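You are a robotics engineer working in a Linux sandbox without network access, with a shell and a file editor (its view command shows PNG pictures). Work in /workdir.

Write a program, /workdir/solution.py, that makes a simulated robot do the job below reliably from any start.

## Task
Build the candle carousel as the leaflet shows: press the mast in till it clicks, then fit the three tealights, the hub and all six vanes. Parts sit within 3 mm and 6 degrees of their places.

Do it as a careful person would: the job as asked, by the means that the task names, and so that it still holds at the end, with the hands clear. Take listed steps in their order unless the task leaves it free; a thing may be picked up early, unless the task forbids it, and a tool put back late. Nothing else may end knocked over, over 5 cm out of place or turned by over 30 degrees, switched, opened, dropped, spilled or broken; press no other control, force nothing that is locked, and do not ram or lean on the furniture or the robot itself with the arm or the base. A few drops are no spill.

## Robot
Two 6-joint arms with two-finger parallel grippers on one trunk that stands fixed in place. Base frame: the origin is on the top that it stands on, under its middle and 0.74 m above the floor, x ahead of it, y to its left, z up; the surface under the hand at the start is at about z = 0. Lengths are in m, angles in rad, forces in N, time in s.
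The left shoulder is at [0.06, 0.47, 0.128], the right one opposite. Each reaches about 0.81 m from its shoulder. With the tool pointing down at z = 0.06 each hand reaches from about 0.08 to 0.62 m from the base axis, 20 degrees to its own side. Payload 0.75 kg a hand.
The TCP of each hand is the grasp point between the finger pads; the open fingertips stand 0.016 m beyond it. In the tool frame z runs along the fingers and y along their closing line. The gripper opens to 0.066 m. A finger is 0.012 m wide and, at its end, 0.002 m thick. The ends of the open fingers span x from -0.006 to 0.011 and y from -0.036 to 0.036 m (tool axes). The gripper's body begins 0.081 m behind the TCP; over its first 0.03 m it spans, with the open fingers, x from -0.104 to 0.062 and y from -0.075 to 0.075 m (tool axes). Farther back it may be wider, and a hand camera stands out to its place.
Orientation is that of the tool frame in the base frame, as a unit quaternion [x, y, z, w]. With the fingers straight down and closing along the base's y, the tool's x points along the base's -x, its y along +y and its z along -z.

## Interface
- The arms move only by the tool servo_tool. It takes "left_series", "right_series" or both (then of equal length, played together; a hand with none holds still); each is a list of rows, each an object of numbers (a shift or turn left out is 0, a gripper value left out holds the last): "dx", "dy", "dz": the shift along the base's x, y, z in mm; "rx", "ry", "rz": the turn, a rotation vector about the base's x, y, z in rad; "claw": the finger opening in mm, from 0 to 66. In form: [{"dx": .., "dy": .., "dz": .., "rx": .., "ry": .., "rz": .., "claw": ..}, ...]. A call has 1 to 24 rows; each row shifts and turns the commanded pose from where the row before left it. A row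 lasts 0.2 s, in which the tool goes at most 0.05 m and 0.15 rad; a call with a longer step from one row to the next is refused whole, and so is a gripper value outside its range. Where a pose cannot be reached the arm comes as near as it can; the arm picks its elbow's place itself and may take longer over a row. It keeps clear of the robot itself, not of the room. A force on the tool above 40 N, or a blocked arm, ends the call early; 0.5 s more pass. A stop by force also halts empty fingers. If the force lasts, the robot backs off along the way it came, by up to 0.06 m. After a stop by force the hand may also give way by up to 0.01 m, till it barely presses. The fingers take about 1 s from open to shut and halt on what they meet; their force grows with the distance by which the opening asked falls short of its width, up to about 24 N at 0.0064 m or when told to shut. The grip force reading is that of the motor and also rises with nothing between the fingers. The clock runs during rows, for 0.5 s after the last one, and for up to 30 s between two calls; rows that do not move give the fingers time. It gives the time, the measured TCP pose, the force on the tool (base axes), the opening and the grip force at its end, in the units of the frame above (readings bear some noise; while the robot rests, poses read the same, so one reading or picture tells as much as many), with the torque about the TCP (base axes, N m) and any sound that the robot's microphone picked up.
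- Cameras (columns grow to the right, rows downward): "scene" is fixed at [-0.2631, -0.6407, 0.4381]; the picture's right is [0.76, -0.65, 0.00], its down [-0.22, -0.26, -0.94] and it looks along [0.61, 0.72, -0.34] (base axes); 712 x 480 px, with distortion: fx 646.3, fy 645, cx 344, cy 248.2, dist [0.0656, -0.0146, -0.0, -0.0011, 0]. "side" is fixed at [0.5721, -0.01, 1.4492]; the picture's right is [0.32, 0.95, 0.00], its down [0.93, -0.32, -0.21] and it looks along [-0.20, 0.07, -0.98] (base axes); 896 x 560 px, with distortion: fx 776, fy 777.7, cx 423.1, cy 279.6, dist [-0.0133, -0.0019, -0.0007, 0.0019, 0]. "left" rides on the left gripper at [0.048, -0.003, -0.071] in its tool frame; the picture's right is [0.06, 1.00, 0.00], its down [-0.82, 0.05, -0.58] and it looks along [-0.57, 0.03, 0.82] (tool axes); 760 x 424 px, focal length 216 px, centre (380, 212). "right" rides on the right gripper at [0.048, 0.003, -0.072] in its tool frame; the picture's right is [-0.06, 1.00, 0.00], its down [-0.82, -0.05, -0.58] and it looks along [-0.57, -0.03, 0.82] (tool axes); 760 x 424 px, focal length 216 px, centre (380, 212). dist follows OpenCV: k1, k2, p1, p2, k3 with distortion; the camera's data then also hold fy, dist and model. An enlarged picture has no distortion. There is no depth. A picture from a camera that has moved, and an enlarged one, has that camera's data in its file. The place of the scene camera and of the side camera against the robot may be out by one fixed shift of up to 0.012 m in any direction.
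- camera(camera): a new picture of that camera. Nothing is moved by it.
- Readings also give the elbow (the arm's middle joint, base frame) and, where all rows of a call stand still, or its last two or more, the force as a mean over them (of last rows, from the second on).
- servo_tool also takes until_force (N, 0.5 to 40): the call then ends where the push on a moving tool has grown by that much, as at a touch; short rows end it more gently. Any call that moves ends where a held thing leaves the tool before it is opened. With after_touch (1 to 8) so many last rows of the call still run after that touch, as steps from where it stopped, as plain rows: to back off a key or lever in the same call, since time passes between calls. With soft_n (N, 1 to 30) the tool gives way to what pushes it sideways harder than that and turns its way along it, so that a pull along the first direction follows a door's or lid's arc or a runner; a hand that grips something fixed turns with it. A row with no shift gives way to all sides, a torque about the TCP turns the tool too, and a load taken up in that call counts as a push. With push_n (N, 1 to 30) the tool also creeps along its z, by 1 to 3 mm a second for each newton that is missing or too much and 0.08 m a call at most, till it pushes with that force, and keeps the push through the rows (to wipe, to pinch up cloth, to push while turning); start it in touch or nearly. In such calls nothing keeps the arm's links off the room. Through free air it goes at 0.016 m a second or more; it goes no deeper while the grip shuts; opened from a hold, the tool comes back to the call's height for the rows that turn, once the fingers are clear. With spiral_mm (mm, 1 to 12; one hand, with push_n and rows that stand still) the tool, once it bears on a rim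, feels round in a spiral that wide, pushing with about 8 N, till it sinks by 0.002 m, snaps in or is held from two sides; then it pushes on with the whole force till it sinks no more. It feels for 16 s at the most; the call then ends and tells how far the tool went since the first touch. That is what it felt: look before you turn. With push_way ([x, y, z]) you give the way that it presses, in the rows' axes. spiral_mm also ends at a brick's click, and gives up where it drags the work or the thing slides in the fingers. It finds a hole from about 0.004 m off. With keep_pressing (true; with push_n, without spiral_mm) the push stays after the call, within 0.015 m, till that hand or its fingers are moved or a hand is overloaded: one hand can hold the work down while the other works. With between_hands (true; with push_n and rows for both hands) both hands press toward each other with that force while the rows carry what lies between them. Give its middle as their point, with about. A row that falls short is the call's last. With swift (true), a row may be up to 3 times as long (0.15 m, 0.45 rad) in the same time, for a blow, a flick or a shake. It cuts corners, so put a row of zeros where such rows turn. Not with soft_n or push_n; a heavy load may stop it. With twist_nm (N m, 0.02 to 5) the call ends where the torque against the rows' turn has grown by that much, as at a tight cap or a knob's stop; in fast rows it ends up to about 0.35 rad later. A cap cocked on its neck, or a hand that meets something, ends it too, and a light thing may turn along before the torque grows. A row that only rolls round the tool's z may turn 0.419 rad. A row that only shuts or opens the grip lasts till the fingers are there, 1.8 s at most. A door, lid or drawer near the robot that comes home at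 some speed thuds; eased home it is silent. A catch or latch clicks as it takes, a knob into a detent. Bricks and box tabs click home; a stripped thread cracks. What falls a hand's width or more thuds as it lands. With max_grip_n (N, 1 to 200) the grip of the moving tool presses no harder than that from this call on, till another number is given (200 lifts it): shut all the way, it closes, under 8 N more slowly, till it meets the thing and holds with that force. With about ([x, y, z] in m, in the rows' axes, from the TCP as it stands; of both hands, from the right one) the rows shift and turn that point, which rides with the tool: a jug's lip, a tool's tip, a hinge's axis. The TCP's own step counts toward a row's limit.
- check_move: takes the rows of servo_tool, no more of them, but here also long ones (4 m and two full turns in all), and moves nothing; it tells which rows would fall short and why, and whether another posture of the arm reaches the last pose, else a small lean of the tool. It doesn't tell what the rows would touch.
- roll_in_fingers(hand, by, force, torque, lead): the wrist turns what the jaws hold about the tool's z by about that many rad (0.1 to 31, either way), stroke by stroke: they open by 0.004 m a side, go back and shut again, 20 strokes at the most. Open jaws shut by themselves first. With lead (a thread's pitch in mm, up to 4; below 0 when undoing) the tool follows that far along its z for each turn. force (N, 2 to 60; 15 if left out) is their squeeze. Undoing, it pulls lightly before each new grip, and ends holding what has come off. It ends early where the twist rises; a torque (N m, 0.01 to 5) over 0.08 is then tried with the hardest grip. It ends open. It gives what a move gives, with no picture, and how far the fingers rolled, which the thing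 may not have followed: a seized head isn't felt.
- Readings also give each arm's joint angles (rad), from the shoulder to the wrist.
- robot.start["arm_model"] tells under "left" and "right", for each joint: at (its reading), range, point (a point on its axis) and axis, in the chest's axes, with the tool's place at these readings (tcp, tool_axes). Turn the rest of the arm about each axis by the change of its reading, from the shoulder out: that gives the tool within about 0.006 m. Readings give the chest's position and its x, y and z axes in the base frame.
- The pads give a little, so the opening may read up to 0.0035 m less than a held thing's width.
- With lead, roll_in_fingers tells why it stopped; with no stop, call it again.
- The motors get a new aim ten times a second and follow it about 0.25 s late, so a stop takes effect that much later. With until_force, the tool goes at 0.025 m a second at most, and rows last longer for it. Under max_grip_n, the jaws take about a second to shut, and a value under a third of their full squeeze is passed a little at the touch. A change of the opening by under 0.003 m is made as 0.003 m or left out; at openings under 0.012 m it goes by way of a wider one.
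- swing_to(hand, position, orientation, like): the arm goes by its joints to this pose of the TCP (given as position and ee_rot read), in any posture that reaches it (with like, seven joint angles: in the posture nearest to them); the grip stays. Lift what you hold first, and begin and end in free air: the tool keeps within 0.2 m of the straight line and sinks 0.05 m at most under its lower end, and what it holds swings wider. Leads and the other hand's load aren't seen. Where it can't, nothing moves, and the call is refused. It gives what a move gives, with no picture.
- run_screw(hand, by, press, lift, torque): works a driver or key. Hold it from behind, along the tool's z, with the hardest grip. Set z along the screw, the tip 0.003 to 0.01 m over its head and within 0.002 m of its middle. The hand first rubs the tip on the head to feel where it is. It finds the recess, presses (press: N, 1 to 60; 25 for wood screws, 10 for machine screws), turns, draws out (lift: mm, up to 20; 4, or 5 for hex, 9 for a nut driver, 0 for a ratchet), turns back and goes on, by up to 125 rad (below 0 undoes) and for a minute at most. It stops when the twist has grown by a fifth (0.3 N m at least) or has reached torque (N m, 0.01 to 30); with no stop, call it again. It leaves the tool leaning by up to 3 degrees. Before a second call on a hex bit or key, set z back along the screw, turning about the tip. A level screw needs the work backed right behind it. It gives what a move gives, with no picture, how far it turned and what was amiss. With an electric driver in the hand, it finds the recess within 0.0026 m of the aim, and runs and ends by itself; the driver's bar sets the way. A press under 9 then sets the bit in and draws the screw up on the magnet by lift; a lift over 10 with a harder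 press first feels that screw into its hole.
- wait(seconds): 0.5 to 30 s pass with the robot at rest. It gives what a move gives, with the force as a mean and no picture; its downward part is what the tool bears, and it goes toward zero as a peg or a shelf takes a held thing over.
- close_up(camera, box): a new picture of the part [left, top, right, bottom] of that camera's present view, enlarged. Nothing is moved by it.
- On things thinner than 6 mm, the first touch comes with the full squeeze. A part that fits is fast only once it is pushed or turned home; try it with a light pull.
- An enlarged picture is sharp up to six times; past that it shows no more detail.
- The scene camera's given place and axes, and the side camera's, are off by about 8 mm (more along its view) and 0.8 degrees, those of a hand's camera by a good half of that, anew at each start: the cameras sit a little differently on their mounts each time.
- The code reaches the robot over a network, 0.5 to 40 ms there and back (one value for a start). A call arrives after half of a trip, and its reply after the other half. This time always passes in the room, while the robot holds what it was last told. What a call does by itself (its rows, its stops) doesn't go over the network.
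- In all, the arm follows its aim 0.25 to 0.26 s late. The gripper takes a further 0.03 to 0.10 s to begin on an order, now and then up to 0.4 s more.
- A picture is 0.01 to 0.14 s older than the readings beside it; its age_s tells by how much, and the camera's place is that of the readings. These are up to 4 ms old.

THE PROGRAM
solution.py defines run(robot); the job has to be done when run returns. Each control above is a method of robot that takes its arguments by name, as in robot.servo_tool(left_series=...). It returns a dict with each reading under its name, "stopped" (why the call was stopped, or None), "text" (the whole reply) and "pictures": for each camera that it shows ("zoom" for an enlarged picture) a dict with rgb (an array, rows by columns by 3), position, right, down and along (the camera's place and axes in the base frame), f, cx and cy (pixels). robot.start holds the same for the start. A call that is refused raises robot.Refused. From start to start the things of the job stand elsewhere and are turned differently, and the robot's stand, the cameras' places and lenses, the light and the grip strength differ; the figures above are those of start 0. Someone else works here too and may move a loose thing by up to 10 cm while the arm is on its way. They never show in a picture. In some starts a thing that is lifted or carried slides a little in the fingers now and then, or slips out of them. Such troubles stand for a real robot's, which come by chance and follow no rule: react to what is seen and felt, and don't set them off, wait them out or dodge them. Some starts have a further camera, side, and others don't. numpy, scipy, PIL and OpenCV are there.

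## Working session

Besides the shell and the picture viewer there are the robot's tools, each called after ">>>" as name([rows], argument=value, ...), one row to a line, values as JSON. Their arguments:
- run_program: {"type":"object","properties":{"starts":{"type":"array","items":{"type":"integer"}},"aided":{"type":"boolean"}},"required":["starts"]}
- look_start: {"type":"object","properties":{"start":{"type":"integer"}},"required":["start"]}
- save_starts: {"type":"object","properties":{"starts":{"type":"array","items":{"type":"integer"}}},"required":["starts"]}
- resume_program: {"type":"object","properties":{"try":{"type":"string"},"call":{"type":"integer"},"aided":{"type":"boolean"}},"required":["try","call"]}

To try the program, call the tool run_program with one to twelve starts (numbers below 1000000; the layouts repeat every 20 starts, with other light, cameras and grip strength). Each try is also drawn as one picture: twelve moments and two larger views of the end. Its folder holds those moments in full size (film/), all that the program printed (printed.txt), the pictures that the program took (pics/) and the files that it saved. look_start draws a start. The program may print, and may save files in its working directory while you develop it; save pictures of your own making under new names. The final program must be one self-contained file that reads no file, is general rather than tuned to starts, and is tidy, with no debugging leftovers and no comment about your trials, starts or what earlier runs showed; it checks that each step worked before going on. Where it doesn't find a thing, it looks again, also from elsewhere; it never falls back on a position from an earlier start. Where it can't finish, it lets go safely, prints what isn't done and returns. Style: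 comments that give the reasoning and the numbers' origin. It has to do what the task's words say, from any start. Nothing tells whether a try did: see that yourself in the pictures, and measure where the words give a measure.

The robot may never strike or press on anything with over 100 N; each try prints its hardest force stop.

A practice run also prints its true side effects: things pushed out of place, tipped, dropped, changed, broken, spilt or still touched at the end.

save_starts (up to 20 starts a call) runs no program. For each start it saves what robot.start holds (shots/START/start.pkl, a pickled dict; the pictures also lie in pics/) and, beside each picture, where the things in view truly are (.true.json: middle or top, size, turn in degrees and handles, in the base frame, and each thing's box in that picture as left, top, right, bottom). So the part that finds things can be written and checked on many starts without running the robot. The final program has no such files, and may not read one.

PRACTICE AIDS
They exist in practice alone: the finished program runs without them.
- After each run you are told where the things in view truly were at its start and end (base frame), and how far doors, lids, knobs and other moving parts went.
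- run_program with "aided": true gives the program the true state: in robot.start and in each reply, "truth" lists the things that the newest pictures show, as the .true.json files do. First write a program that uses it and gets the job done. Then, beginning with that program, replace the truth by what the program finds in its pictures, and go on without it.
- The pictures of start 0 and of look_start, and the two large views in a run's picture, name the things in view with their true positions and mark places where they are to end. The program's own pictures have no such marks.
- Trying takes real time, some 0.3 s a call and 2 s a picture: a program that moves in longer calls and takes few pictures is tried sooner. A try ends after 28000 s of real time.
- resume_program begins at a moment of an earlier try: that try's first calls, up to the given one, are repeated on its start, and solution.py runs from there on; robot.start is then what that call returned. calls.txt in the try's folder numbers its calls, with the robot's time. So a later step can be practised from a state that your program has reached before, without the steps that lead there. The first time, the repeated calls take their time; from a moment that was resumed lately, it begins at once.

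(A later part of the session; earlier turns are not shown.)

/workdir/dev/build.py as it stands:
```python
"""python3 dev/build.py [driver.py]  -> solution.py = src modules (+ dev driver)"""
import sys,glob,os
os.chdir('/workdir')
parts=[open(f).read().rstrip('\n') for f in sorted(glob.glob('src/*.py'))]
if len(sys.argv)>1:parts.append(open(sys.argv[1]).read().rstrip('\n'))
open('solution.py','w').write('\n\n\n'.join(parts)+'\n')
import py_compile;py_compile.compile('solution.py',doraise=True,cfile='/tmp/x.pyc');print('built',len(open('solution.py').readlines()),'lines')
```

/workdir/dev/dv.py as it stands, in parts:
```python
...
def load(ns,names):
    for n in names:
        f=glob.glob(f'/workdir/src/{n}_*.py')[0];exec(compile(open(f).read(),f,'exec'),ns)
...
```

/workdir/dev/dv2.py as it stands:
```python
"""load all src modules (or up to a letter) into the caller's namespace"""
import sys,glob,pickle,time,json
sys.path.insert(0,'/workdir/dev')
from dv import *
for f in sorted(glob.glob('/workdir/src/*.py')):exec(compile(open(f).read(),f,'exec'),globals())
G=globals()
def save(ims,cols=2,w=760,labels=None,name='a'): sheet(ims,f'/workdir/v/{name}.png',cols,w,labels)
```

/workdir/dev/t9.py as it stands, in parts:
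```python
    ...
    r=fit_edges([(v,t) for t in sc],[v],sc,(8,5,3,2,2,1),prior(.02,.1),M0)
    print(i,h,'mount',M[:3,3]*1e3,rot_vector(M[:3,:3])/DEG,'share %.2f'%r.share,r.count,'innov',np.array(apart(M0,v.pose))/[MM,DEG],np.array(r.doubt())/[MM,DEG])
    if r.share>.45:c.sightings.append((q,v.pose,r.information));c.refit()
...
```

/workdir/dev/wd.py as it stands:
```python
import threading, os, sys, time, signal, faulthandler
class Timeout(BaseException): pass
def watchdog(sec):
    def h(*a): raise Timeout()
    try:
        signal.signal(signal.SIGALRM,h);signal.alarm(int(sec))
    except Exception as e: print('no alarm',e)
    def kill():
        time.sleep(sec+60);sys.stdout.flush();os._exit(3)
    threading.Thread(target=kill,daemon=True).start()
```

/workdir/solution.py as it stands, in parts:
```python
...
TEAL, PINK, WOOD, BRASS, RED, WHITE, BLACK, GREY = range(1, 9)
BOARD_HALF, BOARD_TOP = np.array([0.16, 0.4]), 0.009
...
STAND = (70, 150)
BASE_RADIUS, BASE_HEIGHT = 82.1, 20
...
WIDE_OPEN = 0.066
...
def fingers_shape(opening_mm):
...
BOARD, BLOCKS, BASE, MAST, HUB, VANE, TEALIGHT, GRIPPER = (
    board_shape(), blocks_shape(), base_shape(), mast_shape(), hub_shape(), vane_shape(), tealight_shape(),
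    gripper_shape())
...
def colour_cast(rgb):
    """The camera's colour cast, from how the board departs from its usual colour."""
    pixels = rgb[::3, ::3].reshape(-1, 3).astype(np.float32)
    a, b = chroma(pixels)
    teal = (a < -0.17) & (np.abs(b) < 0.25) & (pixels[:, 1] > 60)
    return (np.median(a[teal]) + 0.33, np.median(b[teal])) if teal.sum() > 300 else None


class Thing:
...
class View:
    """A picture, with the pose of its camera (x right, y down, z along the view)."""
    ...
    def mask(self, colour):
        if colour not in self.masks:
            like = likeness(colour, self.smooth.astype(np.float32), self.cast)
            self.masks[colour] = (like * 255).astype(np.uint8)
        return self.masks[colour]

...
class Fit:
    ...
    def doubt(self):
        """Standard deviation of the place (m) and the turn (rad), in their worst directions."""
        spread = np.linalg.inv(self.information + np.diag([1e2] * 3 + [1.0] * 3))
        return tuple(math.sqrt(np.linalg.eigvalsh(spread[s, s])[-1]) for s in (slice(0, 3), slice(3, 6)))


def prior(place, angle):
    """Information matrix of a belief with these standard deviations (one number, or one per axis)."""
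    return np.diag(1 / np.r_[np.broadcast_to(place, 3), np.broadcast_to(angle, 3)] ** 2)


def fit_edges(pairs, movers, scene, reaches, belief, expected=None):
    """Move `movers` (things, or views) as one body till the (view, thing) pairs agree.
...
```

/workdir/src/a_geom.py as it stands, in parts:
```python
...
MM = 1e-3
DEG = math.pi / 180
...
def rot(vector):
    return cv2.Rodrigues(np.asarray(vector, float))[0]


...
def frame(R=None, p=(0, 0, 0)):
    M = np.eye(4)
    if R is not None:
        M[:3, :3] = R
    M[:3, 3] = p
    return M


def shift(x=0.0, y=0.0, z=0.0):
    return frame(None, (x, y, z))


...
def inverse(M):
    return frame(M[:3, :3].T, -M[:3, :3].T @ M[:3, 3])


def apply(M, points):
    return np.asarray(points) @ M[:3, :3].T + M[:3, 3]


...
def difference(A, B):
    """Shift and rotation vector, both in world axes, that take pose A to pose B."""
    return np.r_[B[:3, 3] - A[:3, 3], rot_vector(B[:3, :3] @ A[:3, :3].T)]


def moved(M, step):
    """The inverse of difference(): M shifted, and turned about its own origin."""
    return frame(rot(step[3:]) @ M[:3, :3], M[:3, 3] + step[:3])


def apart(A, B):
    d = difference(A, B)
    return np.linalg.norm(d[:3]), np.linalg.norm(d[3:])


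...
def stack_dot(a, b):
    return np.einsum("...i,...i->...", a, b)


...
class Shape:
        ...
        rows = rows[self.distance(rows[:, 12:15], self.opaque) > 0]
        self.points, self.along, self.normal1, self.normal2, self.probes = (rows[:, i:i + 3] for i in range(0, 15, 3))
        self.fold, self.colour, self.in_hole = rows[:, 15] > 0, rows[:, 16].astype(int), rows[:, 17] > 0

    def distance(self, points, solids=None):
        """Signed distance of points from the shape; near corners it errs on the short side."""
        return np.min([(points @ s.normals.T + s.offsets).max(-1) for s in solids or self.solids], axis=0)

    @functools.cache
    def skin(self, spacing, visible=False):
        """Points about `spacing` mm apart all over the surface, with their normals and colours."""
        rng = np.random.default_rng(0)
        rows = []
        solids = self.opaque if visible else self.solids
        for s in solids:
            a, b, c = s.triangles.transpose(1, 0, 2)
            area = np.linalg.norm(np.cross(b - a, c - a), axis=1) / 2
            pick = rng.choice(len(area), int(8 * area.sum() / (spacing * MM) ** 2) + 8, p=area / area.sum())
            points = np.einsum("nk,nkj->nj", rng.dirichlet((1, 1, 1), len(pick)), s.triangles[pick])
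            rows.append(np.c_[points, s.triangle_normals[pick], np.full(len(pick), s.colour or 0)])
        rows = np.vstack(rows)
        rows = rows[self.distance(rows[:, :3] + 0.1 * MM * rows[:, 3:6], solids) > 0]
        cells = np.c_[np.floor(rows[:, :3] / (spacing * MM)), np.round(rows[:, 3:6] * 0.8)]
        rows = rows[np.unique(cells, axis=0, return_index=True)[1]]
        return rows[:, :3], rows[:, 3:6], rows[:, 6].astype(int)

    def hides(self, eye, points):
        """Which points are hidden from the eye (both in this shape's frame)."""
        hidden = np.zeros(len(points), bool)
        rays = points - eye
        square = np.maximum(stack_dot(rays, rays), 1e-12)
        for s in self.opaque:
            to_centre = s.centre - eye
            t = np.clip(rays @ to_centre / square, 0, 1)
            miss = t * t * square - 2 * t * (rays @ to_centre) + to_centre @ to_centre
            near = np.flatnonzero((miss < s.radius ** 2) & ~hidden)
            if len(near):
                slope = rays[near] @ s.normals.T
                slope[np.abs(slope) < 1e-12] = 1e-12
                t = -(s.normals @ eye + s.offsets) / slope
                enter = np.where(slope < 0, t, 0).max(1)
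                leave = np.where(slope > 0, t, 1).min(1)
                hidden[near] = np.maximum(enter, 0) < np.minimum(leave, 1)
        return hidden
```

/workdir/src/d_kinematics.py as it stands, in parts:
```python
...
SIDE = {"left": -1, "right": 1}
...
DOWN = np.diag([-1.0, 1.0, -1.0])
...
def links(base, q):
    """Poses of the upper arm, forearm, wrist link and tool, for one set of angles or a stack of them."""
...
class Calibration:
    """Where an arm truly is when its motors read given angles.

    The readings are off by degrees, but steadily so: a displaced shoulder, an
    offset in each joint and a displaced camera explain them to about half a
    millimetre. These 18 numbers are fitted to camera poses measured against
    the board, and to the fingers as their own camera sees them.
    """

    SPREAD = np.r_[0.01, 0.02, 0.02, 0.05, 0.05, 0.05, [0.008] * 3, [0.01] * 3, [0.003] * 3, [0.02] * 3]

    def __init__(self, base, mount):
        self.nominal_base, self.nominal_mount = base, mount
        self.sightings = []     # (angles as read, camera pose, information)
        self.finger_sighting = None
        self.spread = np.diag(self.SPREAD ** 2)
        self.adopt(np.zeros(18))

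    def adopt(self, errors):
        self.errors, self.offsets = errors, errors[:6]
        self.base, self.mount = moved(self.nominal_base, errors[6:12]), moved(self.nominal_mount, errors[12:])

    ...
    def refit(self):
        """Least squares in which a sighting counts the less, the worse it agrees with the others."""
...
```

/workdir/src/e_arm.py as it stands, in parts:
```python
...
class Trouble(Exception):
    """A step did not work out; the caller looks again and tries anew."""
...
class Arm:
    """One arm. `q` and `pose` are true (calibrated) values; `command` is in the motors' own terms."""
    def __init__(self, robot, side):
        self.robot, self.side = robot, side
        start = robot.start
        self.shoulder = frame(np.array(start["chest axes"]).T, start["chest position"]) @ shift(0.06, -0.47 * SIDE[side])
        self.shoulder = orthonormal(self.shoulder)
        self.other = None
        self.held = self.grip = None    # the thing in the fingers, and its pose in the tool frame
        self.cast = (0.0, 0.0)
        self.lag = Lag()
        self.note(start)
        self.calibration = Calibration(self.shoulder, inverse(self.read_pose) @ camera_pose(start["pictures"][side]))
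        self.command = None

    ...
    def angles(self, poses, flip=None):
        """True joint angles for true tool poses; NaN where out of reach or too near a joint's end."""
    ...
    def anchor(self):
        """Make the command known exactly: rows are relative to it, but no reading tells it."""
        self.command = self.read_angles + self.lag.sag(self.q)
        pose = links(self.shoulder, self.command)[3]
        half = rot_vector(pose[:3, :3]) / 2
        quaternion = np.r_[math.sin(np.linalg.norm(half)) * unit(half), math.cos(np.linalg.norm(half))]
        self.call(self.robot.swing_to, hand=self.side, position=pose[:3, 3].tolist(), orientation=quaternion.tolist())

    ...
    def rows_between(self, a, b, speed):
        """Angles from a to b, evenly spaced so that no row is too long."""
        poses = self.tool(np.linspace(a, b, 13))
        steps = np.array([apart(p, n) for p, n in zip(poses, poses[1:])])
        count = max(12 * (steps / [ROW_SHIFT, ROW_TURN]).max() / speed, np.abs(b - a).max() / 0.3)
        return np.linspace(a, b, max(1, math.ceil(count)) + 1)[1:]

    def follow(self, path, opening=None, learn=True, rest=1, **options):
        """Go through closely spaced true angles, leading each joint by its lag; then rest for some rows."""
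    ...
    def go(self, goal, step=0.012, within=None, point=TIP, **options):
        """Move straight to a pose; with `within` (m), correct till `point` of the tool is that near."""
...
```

```bash
cd /workdir
cat > src/f_scene.py <<'EOF'
# --------------------------------------------------------------------------
# What stands where, how near an arm comes to it, and routes around it
# --------------------------------------------------------------------------

ROUTE_MARGIN = 0.016
ROWS_PER_RAD = np.array([11, 11, 10, 7, 7, 7])      # roughly, from the row limits and each joint's lever
# Balls (link, x, y, z, radius in mm) that cover an arm; those of the fingers move with the opening.
ARM_BALLS = ([(0, 0, 0, 200, 40), (0, 30, 0, 290, 50), (1, 0, 0, 0, 55), (2, 0, 0, 0, 45)]
             + [(1, 0, 0, z, 42) for z in (60, 120, 180, 240)]
             + [(3, 0, 0, -160, 45), (3, -4, 0, -125, 42), (3, 51, 0, -86, 20), (3, -80, 0, -111, 38)]
             + [(3, x, y, -94, 27) for x in (-22, 14) for y in (-58, -20, 20, 58)])
FINGER_BALLS = [(3, 2, 10, 7), (2, 5, 0, 9), (1, 9, -13, 13), (0, 13, -30, 19), (-12, 18, -54, 18), (14, 18, -54, 18),
                (1, 19, -72, 22)]


def arm_balls(arm, q, opening=None):
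    """Centres and radii of the balls around an arm and what it holds, for stacked angles."""
    half = (arm.opening if opening is None else opening) / 2 / MM
    balls = ARM_BALLS + [(3, x, side * (y + half), z, r) for x, y, z, r in FINGER_BALLS for side in (1, -1)]
    if arm.held:
        balls = balls + [(3, *point, 4) for point in apply(arm.grip, arm.held.shape.outposts()) / MM]
    balls = np.array(balls, float)
    poses = links(arm.calibration.base, q)[..., balls[:, 0].astype(int), :3, :]
    return (poses @ np.c_[balls[:, 1:4] * MM, np.ones(len(balls))][..., None])[..., 0], balls[:, 4] * MM


def leaflet_gap(points):
    """Distance from the leaflet, which leans away behind the board wherever along it it stands."""
    x, y, z = np.moveaxis(points, -1, 0)
    return np.maximum(np.maximum((0.168 - x) * 0.87 + z * 0.49, z - 0.27), np.abs(y) - 0.34)


class Scene:
    def __init__(self, arms):
        self.arms = arms
        self.board = Thing("board", BOARD, np.eye(4))
        self.blocks = Thing("blocks", BLOCKS, np.eye(4))
        self.base = Thing("base", BASE, shift(-0.01, 0, BOARD_TOP))
        self.mast = Thing("mast", MAST, shift(STAND[0] * MM, STAND[1] * MM, 0.013))
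        self.parts = [self.mast]
        self._cloud = None, None

    @property
    def fixed(self):
        return [self.board, self.blocks, self.base]

    @property
    def things(self):
        return self.fixed + self.parts

    def standing(self):
        """The small things that are in nobody's hand."""
        return [self.blocks] + [p for p in self.parts if all(p is not arm.held for arm in self.arms)]

    def floor_gap(self, points):
        """Distance from the table, the board and the base."""
        z = points[..., 2]
        board = np.maximum((np.abs(points[..., :2]) - BOARD_HALF).max(-1), z - BOARD_TOP)
        base = np.maximum(np.linalg.norm(points[..., :2] - self.base.pose[:2, 3], axis=-1) - BASE_RADIUS * MM,
                          z - BOARD_TOP - BASE_HEIGHT * MM)
        return np.minimum(np.minimum(z, board), base)

    def room_gap(self, points):
        """Distance from all big things: also the leaflet, the robot's trunk and the arms' feet."""
        gap = np.minimum(self.floor_gap(points), leaflet_gap(points))
        feet = [arm.calibration.base[:2, 3] for arm in self.arms]
        for centre, radius, top in [(sum(feet) / 2, 0.065, 1.0)] + [(foot, 0.09, 0.17) for foot in feet]:
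            gap = np.minimum(gap, np.maximum(np.linalg.norm(points[..., :2] - centre, axis=-1) - radius, points[..., 2] - top))
        return gap

    def cloud(self):
        standing = self.standing()
        key = b"".join(t.pose.tobytes() for t in standing)
        if key != self._cloud[0]:
            self._cloud = key, cKDTree(np.vstack([apply(t.pose, t.shape.skin(4)[0]) for t in standing]))
        return self._cloud[1]

    def arm_gap(self, arm, q, opening=None, other=True):
        """How near the whole arm comes to anything, for stacked angles; coarse and on the safe side."""
        centres, radii = arm_balls(arm, q, opening)
        gaps = np.minimum(self.room_gap(centres), 0.1)
        low = centres[..., 2] - radii < 0.24
        gaps[low] = np.minimum(gaps[low], self.cloud().query(centres[low], distance_upper_bound=0.08)[0] - 1 * MM)
        gaps = (gaps - radii).min(-1)
        # Folded tighter than this, the hand would come near its own upper arm.
        gaps = np.minimum(gaps, 0.2 * (2.95 - q[..., 2] - 0.5 * np.maximum(0, q[..., 4] - 1.2)) + ROUTE_MARGIN)
        if other:
            gaps = np.minimum(gaps, ball_gap(centres, radii, *arm_balls(arm.other, arm.other.q)))
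        return gaps

    def hand_gap(self, tool, opening, things):
        """How near a hand comes to the room and to some things; good to about a millimetre."""
        fingers = fingers_shape(round(opening / MM))
        corners = apply(tool, np.vstack([fingers.corners, GRIPPER.corners]))
        gap = min(self.room_gap(corners).min(), self.floor_gap(apply(tool, fingers.skin(9)[0])).min(), 0.03)
        back = inverse(tool)
        for thing in things:
            if gap < 0:
                break
            gap = min(gap, gap_to_hand(back @ thing.pose, thing.shape, fingers, gap))
        return gap

    def route(self, arm, goal, opening=None, other=True):
        """Way points from where the arm is to the goal's angles: the shortest way through a lazy road map."""
        ends = np.array([arm.q, goal])
        end_balls = arm_balls(arm, ends, opening)[0]
        end_gaps = self.arm_gap(arm, ends, opening, other)

        def free(q):
            # Near its ends a route may be as tight as they are, but it has to get clear soon.
            away = np.linalg.norm(arm_balls(arm, q, opening)[0][:, None] - end_balls, axis=-1).max(-1)
            needed = np.minimum(ROUTE_MARGIN, (end_gaps - 1.5 * MM + 0.15 * away).min(-1))
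            return self.arm_gap(arm, q, opening, other) >= needed

        def passable(a, b):
            return free(np.linspace(a, b, 3 + int(4 * np.linalg.norm((b - a) * ROWS_PER_RAD)))).all()

        if passable(*ends):
            return [goal]
        rng = np.random.default_rng(0)
        poses = arm.tool(ends)
        lifted = [shift(z=up) @ pose @ shift(z=-back) for pose in poses
                  for up, back in ((0.03, 0), (0.07, 0), (0.13, 0), (0, 0.04), (0.06, 0.05))]
        strewn = (ends[0] + rng.uniform(-0.1, 1.1, (90, 1)) * (ends[1] - ends[0])
                  + rng.normal([0, -0.25, -0.1, 0, 0.1, 0], [0.25, 0.25, 0.25, 0.2, 0.25, 0.2], (90, 6)))
        nodes = np.vstack([arm.angles(np.array(lifted)), arm.angles(arm.tool(strewn))])
        nodes = nodes[~np.isnan(nodes).any(1)]
        nodes = np.vstack([ends, nodes[free(nodes)]])
        lengths = np.linalg.norm((nodes[:, None] - nodes) * ROWS_PER_RAD, axis=-1) + 3
        queue, came_from = [(0, 0, 0, 0)], {}
        for _ in range(700):
            if not queue:
                break
            _, cost, node, parent = heapq.heappop(queue)
            if node in came_from or (node and not passable(nodes[parent], nodes[node])):
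                continue
            came_from[node] = parent
            if node == 1:
                way = [1]
                while came_from[way[0]]:
                    way.insert(0, came_from[way[0]])
                return list(nodes[way])
            for after in set(range(len(nodes))) - set(came_from):
                total = cost + lengths[node, after]
                heapq.heappush(queue, (total + 1.5 * (lengths[after, 1] - 3), total, after, node))
        return None


def ball_gap(centres, radii, other_centres, other_radii):
    square = (stack_dot(centres, centres)[..., None] + stack_dot(other_centres, other_centres)[..., None, :]
              - 2 * centres @ np.swapaxes(other_centres, -1, -2))
    return (np.sqrt(np.maximum(square, 0)) - radii[:, None] - other_radii).min((-1, -2))


def gap_to_hand(pose, shape, fingers, enough):
    """Distance of a shape (posed in the tool frame) from the hand; `enough` if it is farther than that."""
    middle = np.array([-0.02, 0, -0.07])
    if np.linalg.norm(apply(pose, shape.centre) - middle) > shape.radius + 0.13 + enough:
        return enough
    points = apply(pose, np.vstack([shape.skin(3)[0], shape.corners]))
    gap = enough
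    for hand in (fingers, GRIPPER):
        near = points[np.all((points > hand.corners.min(0) - gap) & (points < hand.corners.max(0) + gap), axis=1)]
        if len(near):
            gap = min(gap, hand.distance(near).min())
    tips = fingers.corners[fingers.corners[:, 2] > 0]
    return min(gap, shape.distance(apply(inverse(pose), tips)).min())
EOF
python3 - <<'EOF'
s=open('/workdir/src/a_geom.py').read()
s=s.replace('''    def hides(self, eye''','''    @functools.cache
    def outposts(self):
        """Some thirty points that span the shape."""
        points = np.vstack([self.corners, self.skin(4)[0]])
        chosen = [np.argmax(np.linalg.norm(points - self.centre, axis=1))]
        nearest = np.inf
        for _ in range(29):
            nearest = np.minimum(nearest, np.linalg.norm(points - points[chosen[-1]], axis=1))
            chosen.append(np.argmax(nearest))
        return points[chosen]

    def hides(self, eye''')
open('/workdir/src/a_geom.py','w').write(s)
s=open('/workdir/src/d_kinematics.py').read()
s=s.replace("SPREAD = np.r_[0.01, 0.02, 0.02, 0.05, 0.05, 0.05, [0.008] * 3, [0.01] * 3, [0.003] * 3, [0.02] * 3]",
"""# Joint offsets; the shoulder's place and turn (wide where they also take up the first guess
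    # at the board's place); the camera's place and turn on the hand.
    SPREAD = np.r_[0.01, 0.02, 0.02, 0.05, 0.05, 0.05, 0.02, 0.02, 0.008, 0.01, 0.01, 0.05, [0.003] * 3, [0.02] * 3]""")
open('/workdir/src/d_kinematics.py','w').write(s)
EOF
cat > src/g_cell.py <<'EOF'
# --------------------------------------------------------------------------
# Both arms in the scene: travelling, looking, and the opening survey
# --------------------------------------------------------------------------

# Tool poses for the right arm in the robot's frame (mirrored for the left): x, y, z (m), then its
# turn about the vertical and its leans about x and y (degrees). They cover that half of the table
# from several sides, and swing every joint far enough to tell its offset from the others'.
SURVEY = [(0.30, -0.25, 0.24, 0, 0, 0), (0.30, -0.16, 0.23, 70, 0, 0), (0.30, -0.08, 0.23, 55, 28, 0),
          (0.42, -0.20, 0.22, 10, 10, -12), (0.19, -0.13, 0.20, -10, 0, -15), (0.30, -0.17, 0.22, -75, 10, 10),
          (0.32, -0.33, 0.17, -85, -15, 0), (0.24, -0.36, 0.16, -20, 25, 15)]
PARKED = (0.28, -0.42, 0.28, 0, 0, 0)


def board_agreement(view, poses, pixels, teal):
    """For stacked camera poses: how well teal pixels fall on the bare board, and the others off it."""
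    rays = np.c_[(pixels - view.middle) / view.f, np.ones(len(pixels))] @ np.swapaxes(poses[:, :3, :3], 1, 2)
    eyes = poses[:, None, :3, 3]
    slope = rays[..., :2] / np.maximum(-rays[..., 2:], 0.05)
    on_board = -(np.abs(eyes[..., :2] + slope * (eyes[..., 2:] - BOARD_TOP)) - BOARD_HALF).max(-1)
    off_base = np.linalg.norm(eyes[..., :2] + slope * (eyes[..., 2:] - 0.02) - [-0.01, 0], axis=-1) - 0.088
    return np.clip(np.minimum(on_board, off_base) / 0.006, -1, 1) @ teal / len(pixels)


def search_camera(view, spread):
    """A rough camera pose from the board's outline alone, by a narrowing random search."""
    rng = np.random.default_rng(0)
    pixels = rng.integers(0, view.size, (2500, 2))
    pixels = pixels[view.mask(BLACK)[pixels[:, 1], pixels[:, 0]] < 100][:1200]
    teal = view.mask(TEAL)[pixels[:, 1], pixels[:, 0]] / 127.5 - 1
    steps = rng.normal(size=(600, 6)) * spread
    for _ in range(9):
        poses = np.array([moved(view.pose, step) for step in steps])
        score = board_agreement(view, poses, pixels, teal) - 0.001 * ((steps / spread) ** 2).sum(1)
        best = steps[np.argsort(-score)[:25]]
        steps = np.vstack([best[:5], rng.multivariate_normal(best.mean(0), 1.5 * np.cov(best.T), 200)])
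    return moved(view.pose, best[0])


class Cell:
    def __init__(self, robot):
        self.robot = robot
        self.arms = self.left, self.right = Arm(robot, "left"), Arm(robot, "right")
        self.left.other, self.right.other = self.right, self.left
        self.scene = Scene(self.arms)
        self.views = []

    def posture(self, arm, x, y, z, spin, lean_x, lean_y):
        s = SIDE[arm.side]
        R = rot(np.array([s * lean_x, lean_y, 0]) * DEG) @ rot(s * spin * DEG * Z) @ DOWN
        return arm.angles(arm.calibration.base @ inverse(arm.shoulder) @ frame(R, (x, s * y, z)))

    def travel(self, arm, goal, opening=None):
        """Take the arm to these angles by a clear route; the other arm makes way if it must."""
        widest = max(arm.opening, opening or 0)
        way = self.scene.route(arm, goal, widest)
        if way is None and self.scene.route(arm, goal, widest, other=False):
            self.park(arm.other, make_way=False)
            way = self.scene.route(arm, goal, widest)
        if way is None:
            raise Trouble("no clear route")
        self.drive(arm, way, opening)

    def drive(self, arm, way, opening=None):
        path = []
        for a, b in zip([arm.q] + way, way):
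            # Each stretch eases out, so that the lagging arm cuts no corner and comes to rest evenly.
            rows = np.vstack([a, arm.rows_between(a, b, 1.0)])
            path += list(rows[1:-1]) + [b + 0.3 * (rows[-2] - b), b]
        if not arm.follow(np.array(path), opening):
            raise Trouble("the arm was stopped on its way")

    def park(self, arm, make_way=True):
        goal = self.posture(arm, *PARKED)
        if np.abs(goal - arm.q).max() > 0.05:
            if make_way:
                return self.travel(arm, goal)
            way = self.scene.route(arm, goal)
            if way is None:
                raise Trouble("the arms are in each other's way")
            self.drive(arm, way)

    def look(self, arm, at=None, radius=0.0):
        """A picture from the hand's camera; given a ball (m), an enlarged one of just that."""
        pose = arm.pose @ arm.calibration.mount
        if at is None:
            picture = self.robot.camera(camera=arm.side)["pictures"][arm.side]
            arm.casts += filter(None, [colour_cast(picture["rgb"])])
        else:
            whole = self.robot.start["pictures"][arm.side]
            size = np.array(whole["rgb"].shape[1::-1])
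            x, y, depth = apply(inverse(pose), at)
            depth = max(depth, 0.02)
            # Enlarged pictures gain detail up to six times.
            half = size / 2 * np.clip(2 * whole["f"] * radius / depth / size[1], 1 / 6, 1)
            middle = np.clip(whole["f"] * np.array([x, y]) / depth + [whole["cx"], whole["cy"]], half, size - half)
            box_px = np.r_[middle - half, middle + half].round().astype(int).tolist()
            picture = self.robot.close_up(camera=arm.side, box=box_px)["pictures"]["zoom"]
        view = View(picture, pose, np.median(arm.casts or [(0, 0)], axis=0))
        view.arm, view.read_angles = arm, arm.read_angles
        view.blockers = [Thing("fingers", fingers_shape(round(a.opening / MM)), a.pose) for a in self.arms]
        view.blockers.append(Thing("gripper", GRIPPER, arm.other.pose))
        return view

    def localise(self, view, roughly):
        """Fit the camera to the board and what is fixed on it. Gives the fit."""
        fixed, things = self.scene.fixed, self.scene.things
        expected, tool = view.pose, view.blockers[self.arms.index(view.arm)]
        movers = [view, tool]
        if roughly:
            motion = search_camera(view, np.array([0.02, 0.02, 0.008, 0.06, 0.06, 0.06])) @ inverse(view.pose)
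            view.pose, tool.pose = motion @ view.pose, motion @ tool.pose
            fit_edges([(view, t) for t in fixed[::2]], movers, things, (20, 12, 8), prior(0.02, 0.1), expected)
        return fit_edges([(view, t) for t in fixed], movers, things, (8, 5, 3, 2, 2, 1), prior(0.02, 0.1), expected)

    def calibrate_with(self, view):
        calibration = view.arm.calibration
        expected = view.pose
        fit = self.localise(view, len(calibration.sightings) < 3)
        if fit.share < 0.5 and len(calibration.sightings) >= 3:
            self.repose(view)
            fit = self.localise(view, True)
        print(view.arm.side, "share %.2f" % fit.share, fit.count, np.array(apart(expected, view.pose)) / [MM, DEG])
        if fit.share >= 0.45 and fit.count > 100:
            calibration.sightings.append((view.read_angles, view.pose, fit.information))
            calibration.refit()

    def repose(self, view):
        """Put a view where the present calibration says it was."""
        tool = view.arm.calibration.tool(view.read_angles)
        view.pose = tool @ view.arm.calibration.mount
        view.blockers[self.arms.index(view.arm)].pose = tool

    def find_board(self, views):
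        """Move the world's origin from the robot to the board's middle, as the first pictures show it."""
        guesses = []
        for view in views:
            seen_from = view.pose
            view.pose = shift(-0.35) @ seen_from      # only the middle of the search: the board is within reach
            guesses.append(search_camera(view, np.array([0.08, 0.1, 0.008, 0.06, 0.06, 0.1]))[:2, 3] - seen_from[:2, 3])
        print("board", guesses)
        for arm in self.arms:
            arm.calibration.nominal_base = shift(*np.mean(guesses, axis=0)) @ arm.shoulder
            arm.calibration.adopt(arm.calibration.errors)

    def sight_fingers(self, arm, views):
        """The board can't tell how the camera is turned about the tool's axis; the fingers in its picture do."""
        fingers = Thing("fingers", fingers_shape(round(arm.opening / MM)), np.eye(4))
        for view in views:
            view.pose, view.blockers, view.kept = arm.calibration.mount, [], view.blockers
        fit = fit_edges([(view, fingers) for view in views], views, [], (4, 3, 2, 1, 0.5), prior(0.002, 0.02))
        print("fingers", fit.share, difference(arm.calibration.mount, views[0].pose) * 1e3, np.array(fit.doubt()) * 1e3)
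        if fit.share > 0.4:
            arm.calibration.finger_sighting = views[0].pose, fit.information / len(views)
            arm.calibration.refit()
        for view in views:
            view.blockers = view.kept

    def survey(self):
        """Look over the table with both hands' cameras, and calibrate the arms on the way."""
        for arm in self.arms:
            arm.anchor()
            # Until the board is found, stay above the tallest thing on it, the mast.
            arm.go(frame(arm.pose[:3, :3], np.maximum(arm.pose[:3, 3], [0, -1, 0.24])), 0.04, opening=WIDE_OPEN)
            self.drive(arm, [self.posture(arm, *SURVEY[0])])
            self.views.append(self.look(arm))
        self.find_board(self.views)
        for view in self.views:
            self.repose(view)
            self.calibrate_with(view)
        for arm in self.arms:
            for posture in SURVEY[1:]:
                goal = self.posture(arm, *posture)
                if not np.isnan(goal).any() and self.scene.arm_gap(arm, goal[None])[0] > ROUTE_MARGIN:
                    self.travel(arm, goal)
                    self.views.append(self.look(arm))
                    self.calibrate_with(self.views[-1])
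            self.sight_fingers(arm, [view for view in self.views if view.arm is arm][:4])
        for view in self.views:
            self.repose(view)
EOF
sed -i 's/self.cast = (0.0, 0.0)/self.casts = []/' src/e_arm.py
cat > dev/xlib.py <<'EOF'
import sys,time,pickle,traceback; sys.path.insert(0,'/workdir/dev')
from wd import *
np.set_printoptions(precision=2,suppress=True,linewidth=170)
def dump_view(v):
    return dict(rgb=cv2.imencode('.png',v.rgb)[1],f=v.f,cx=v.middle[0]+.5,cy=v.middle[1]+.5,pose=v.pose,cast=v.cast,side=v.arm.side,read=v.read_angles,
      blockers=[(b.name,round(abs(b.shape.corners[:,1]).min()*2000),b.pose) for b in v.blockers])
def dump_cal(c):
    return {a.side:(a.calibration.nominal_base,a.calibration.nominal_mount,a.calibration.errors) for a in c.arms}
EOF
cat dev/xlib.py - > dev/x_survey.py <<'EOF'
def run(robot):
    watchdog(900);t0=time.time();c0=time.process_time();c=Cell(robot)
    try:
        c.survey()
        for a in c.arms:print(a.calibration.errors*1e3,a.calibration.disagreement)
        print('real',time.time()-t0,'cpu',time.process_time()-c0,'clock',c.left.reply['clock'])
    finally: pickle.dump(dict(views=[dump_view(v) for v in c.views],cal=dump_cal(c)),open('survey.pkl','wb'))
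EOF
python3 dev/build.py dev/x_survey.py; python3 -c "
import solution as s,pickle,numpy as np,time
class R: start=pickle.load(open('shots/0/start.pkl','rb'))
c=s.Cell(R)
for a in c.arms:
  a.calibration.nominal_base=s.shift(-.323,0)@a.shoulder;a.calibration.adopt(a.calibration.errors)
a=c.right
for p in s.SURVEY+[s.PARKED]:
  q=c.posture(a,*p);t=time.time();print(q,c.scene.arm_gap(a,q[None])*1e3,len(c.scene.route(a,q)),time.time()-t)
"
```

```text
built 1339 lines
[ 0.74 -0.11  1.66  0.    1.59  0.74] [45.] 1 0.0401463508605957
[ 0.91  0.11  1.43  0.    1.6  -0.31] [45.] 1 0.002441883087158203
[ 0.89  0.07  1.55  0.33  1.15 -0.15] [45.] 1 0.002310037612915039
[0.64 0.12 1.47 0.02 1.28 0.46] [45.] 1 0.002009868621826172
[ 1.34 -0.03  1.72 -0.26  1.39  1.56] [32.13] 1 0.002315998077392578
[0.77 0.07 1.53 0.25 1.55 2.07] [45.] 1 0.0024728775024414062
[ 0.63 -0.1   1.9  -0.21  1.5   2.15] [45.] 1 0.003330230712890625
[ 0.11 -0.37  2.26  0.46  1.49  0.37] [45.] 1 0.0035331249237060547
[ 0.22 -0.43  1.82  0.    1.75  0.22] [45.] 1 0.0022521018981933594
```

```bash
cd /workdir && ls && wc -l src/*.py dev/*.py
```

```text
dev
pics
runs
shots
solution.py
src
start0
v
   279 src/a_geom.py
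   111 src/b_models.py
   247 src/c_vision.py
   112 src/d_kinematics.py
   215 src/e_arm.py
   167 src/f_scene.py
   179 src/g_cell.py
     7 dev/build.py
    32 dev/dv.py
     7 dev/dv2.py
    72 dev/k0.py
    55 dev/k1.py
     5 dev/ld.py
    98 dev/pm.py
    15 dev/sheet.py
    17 dev/t1.py
    17 dev/t10.py
    29 dev/t11.py
    42 dev/t12.py
    17 dev/t13.py
    27 dev/t14.py
    13 dev/t15.py
    27 dev/t16.py
     4 dev/t17.py
    14 dev/t18.py
    18 dev/t2.py
    17 dev/t3.py
    14 dev/t4.py
    14 dev/t5.py
    23 dev/t6.py
    20 dev/t7.py
    39 dev/t8.py
    21 dev/t9.py
    10 dev/wd.py
    27 dev/x_ctrl.py
    24 dev/x_ctrl2.py
    15 dev/x_survey.py
     8 dev/xlib.py
  2058 total
```

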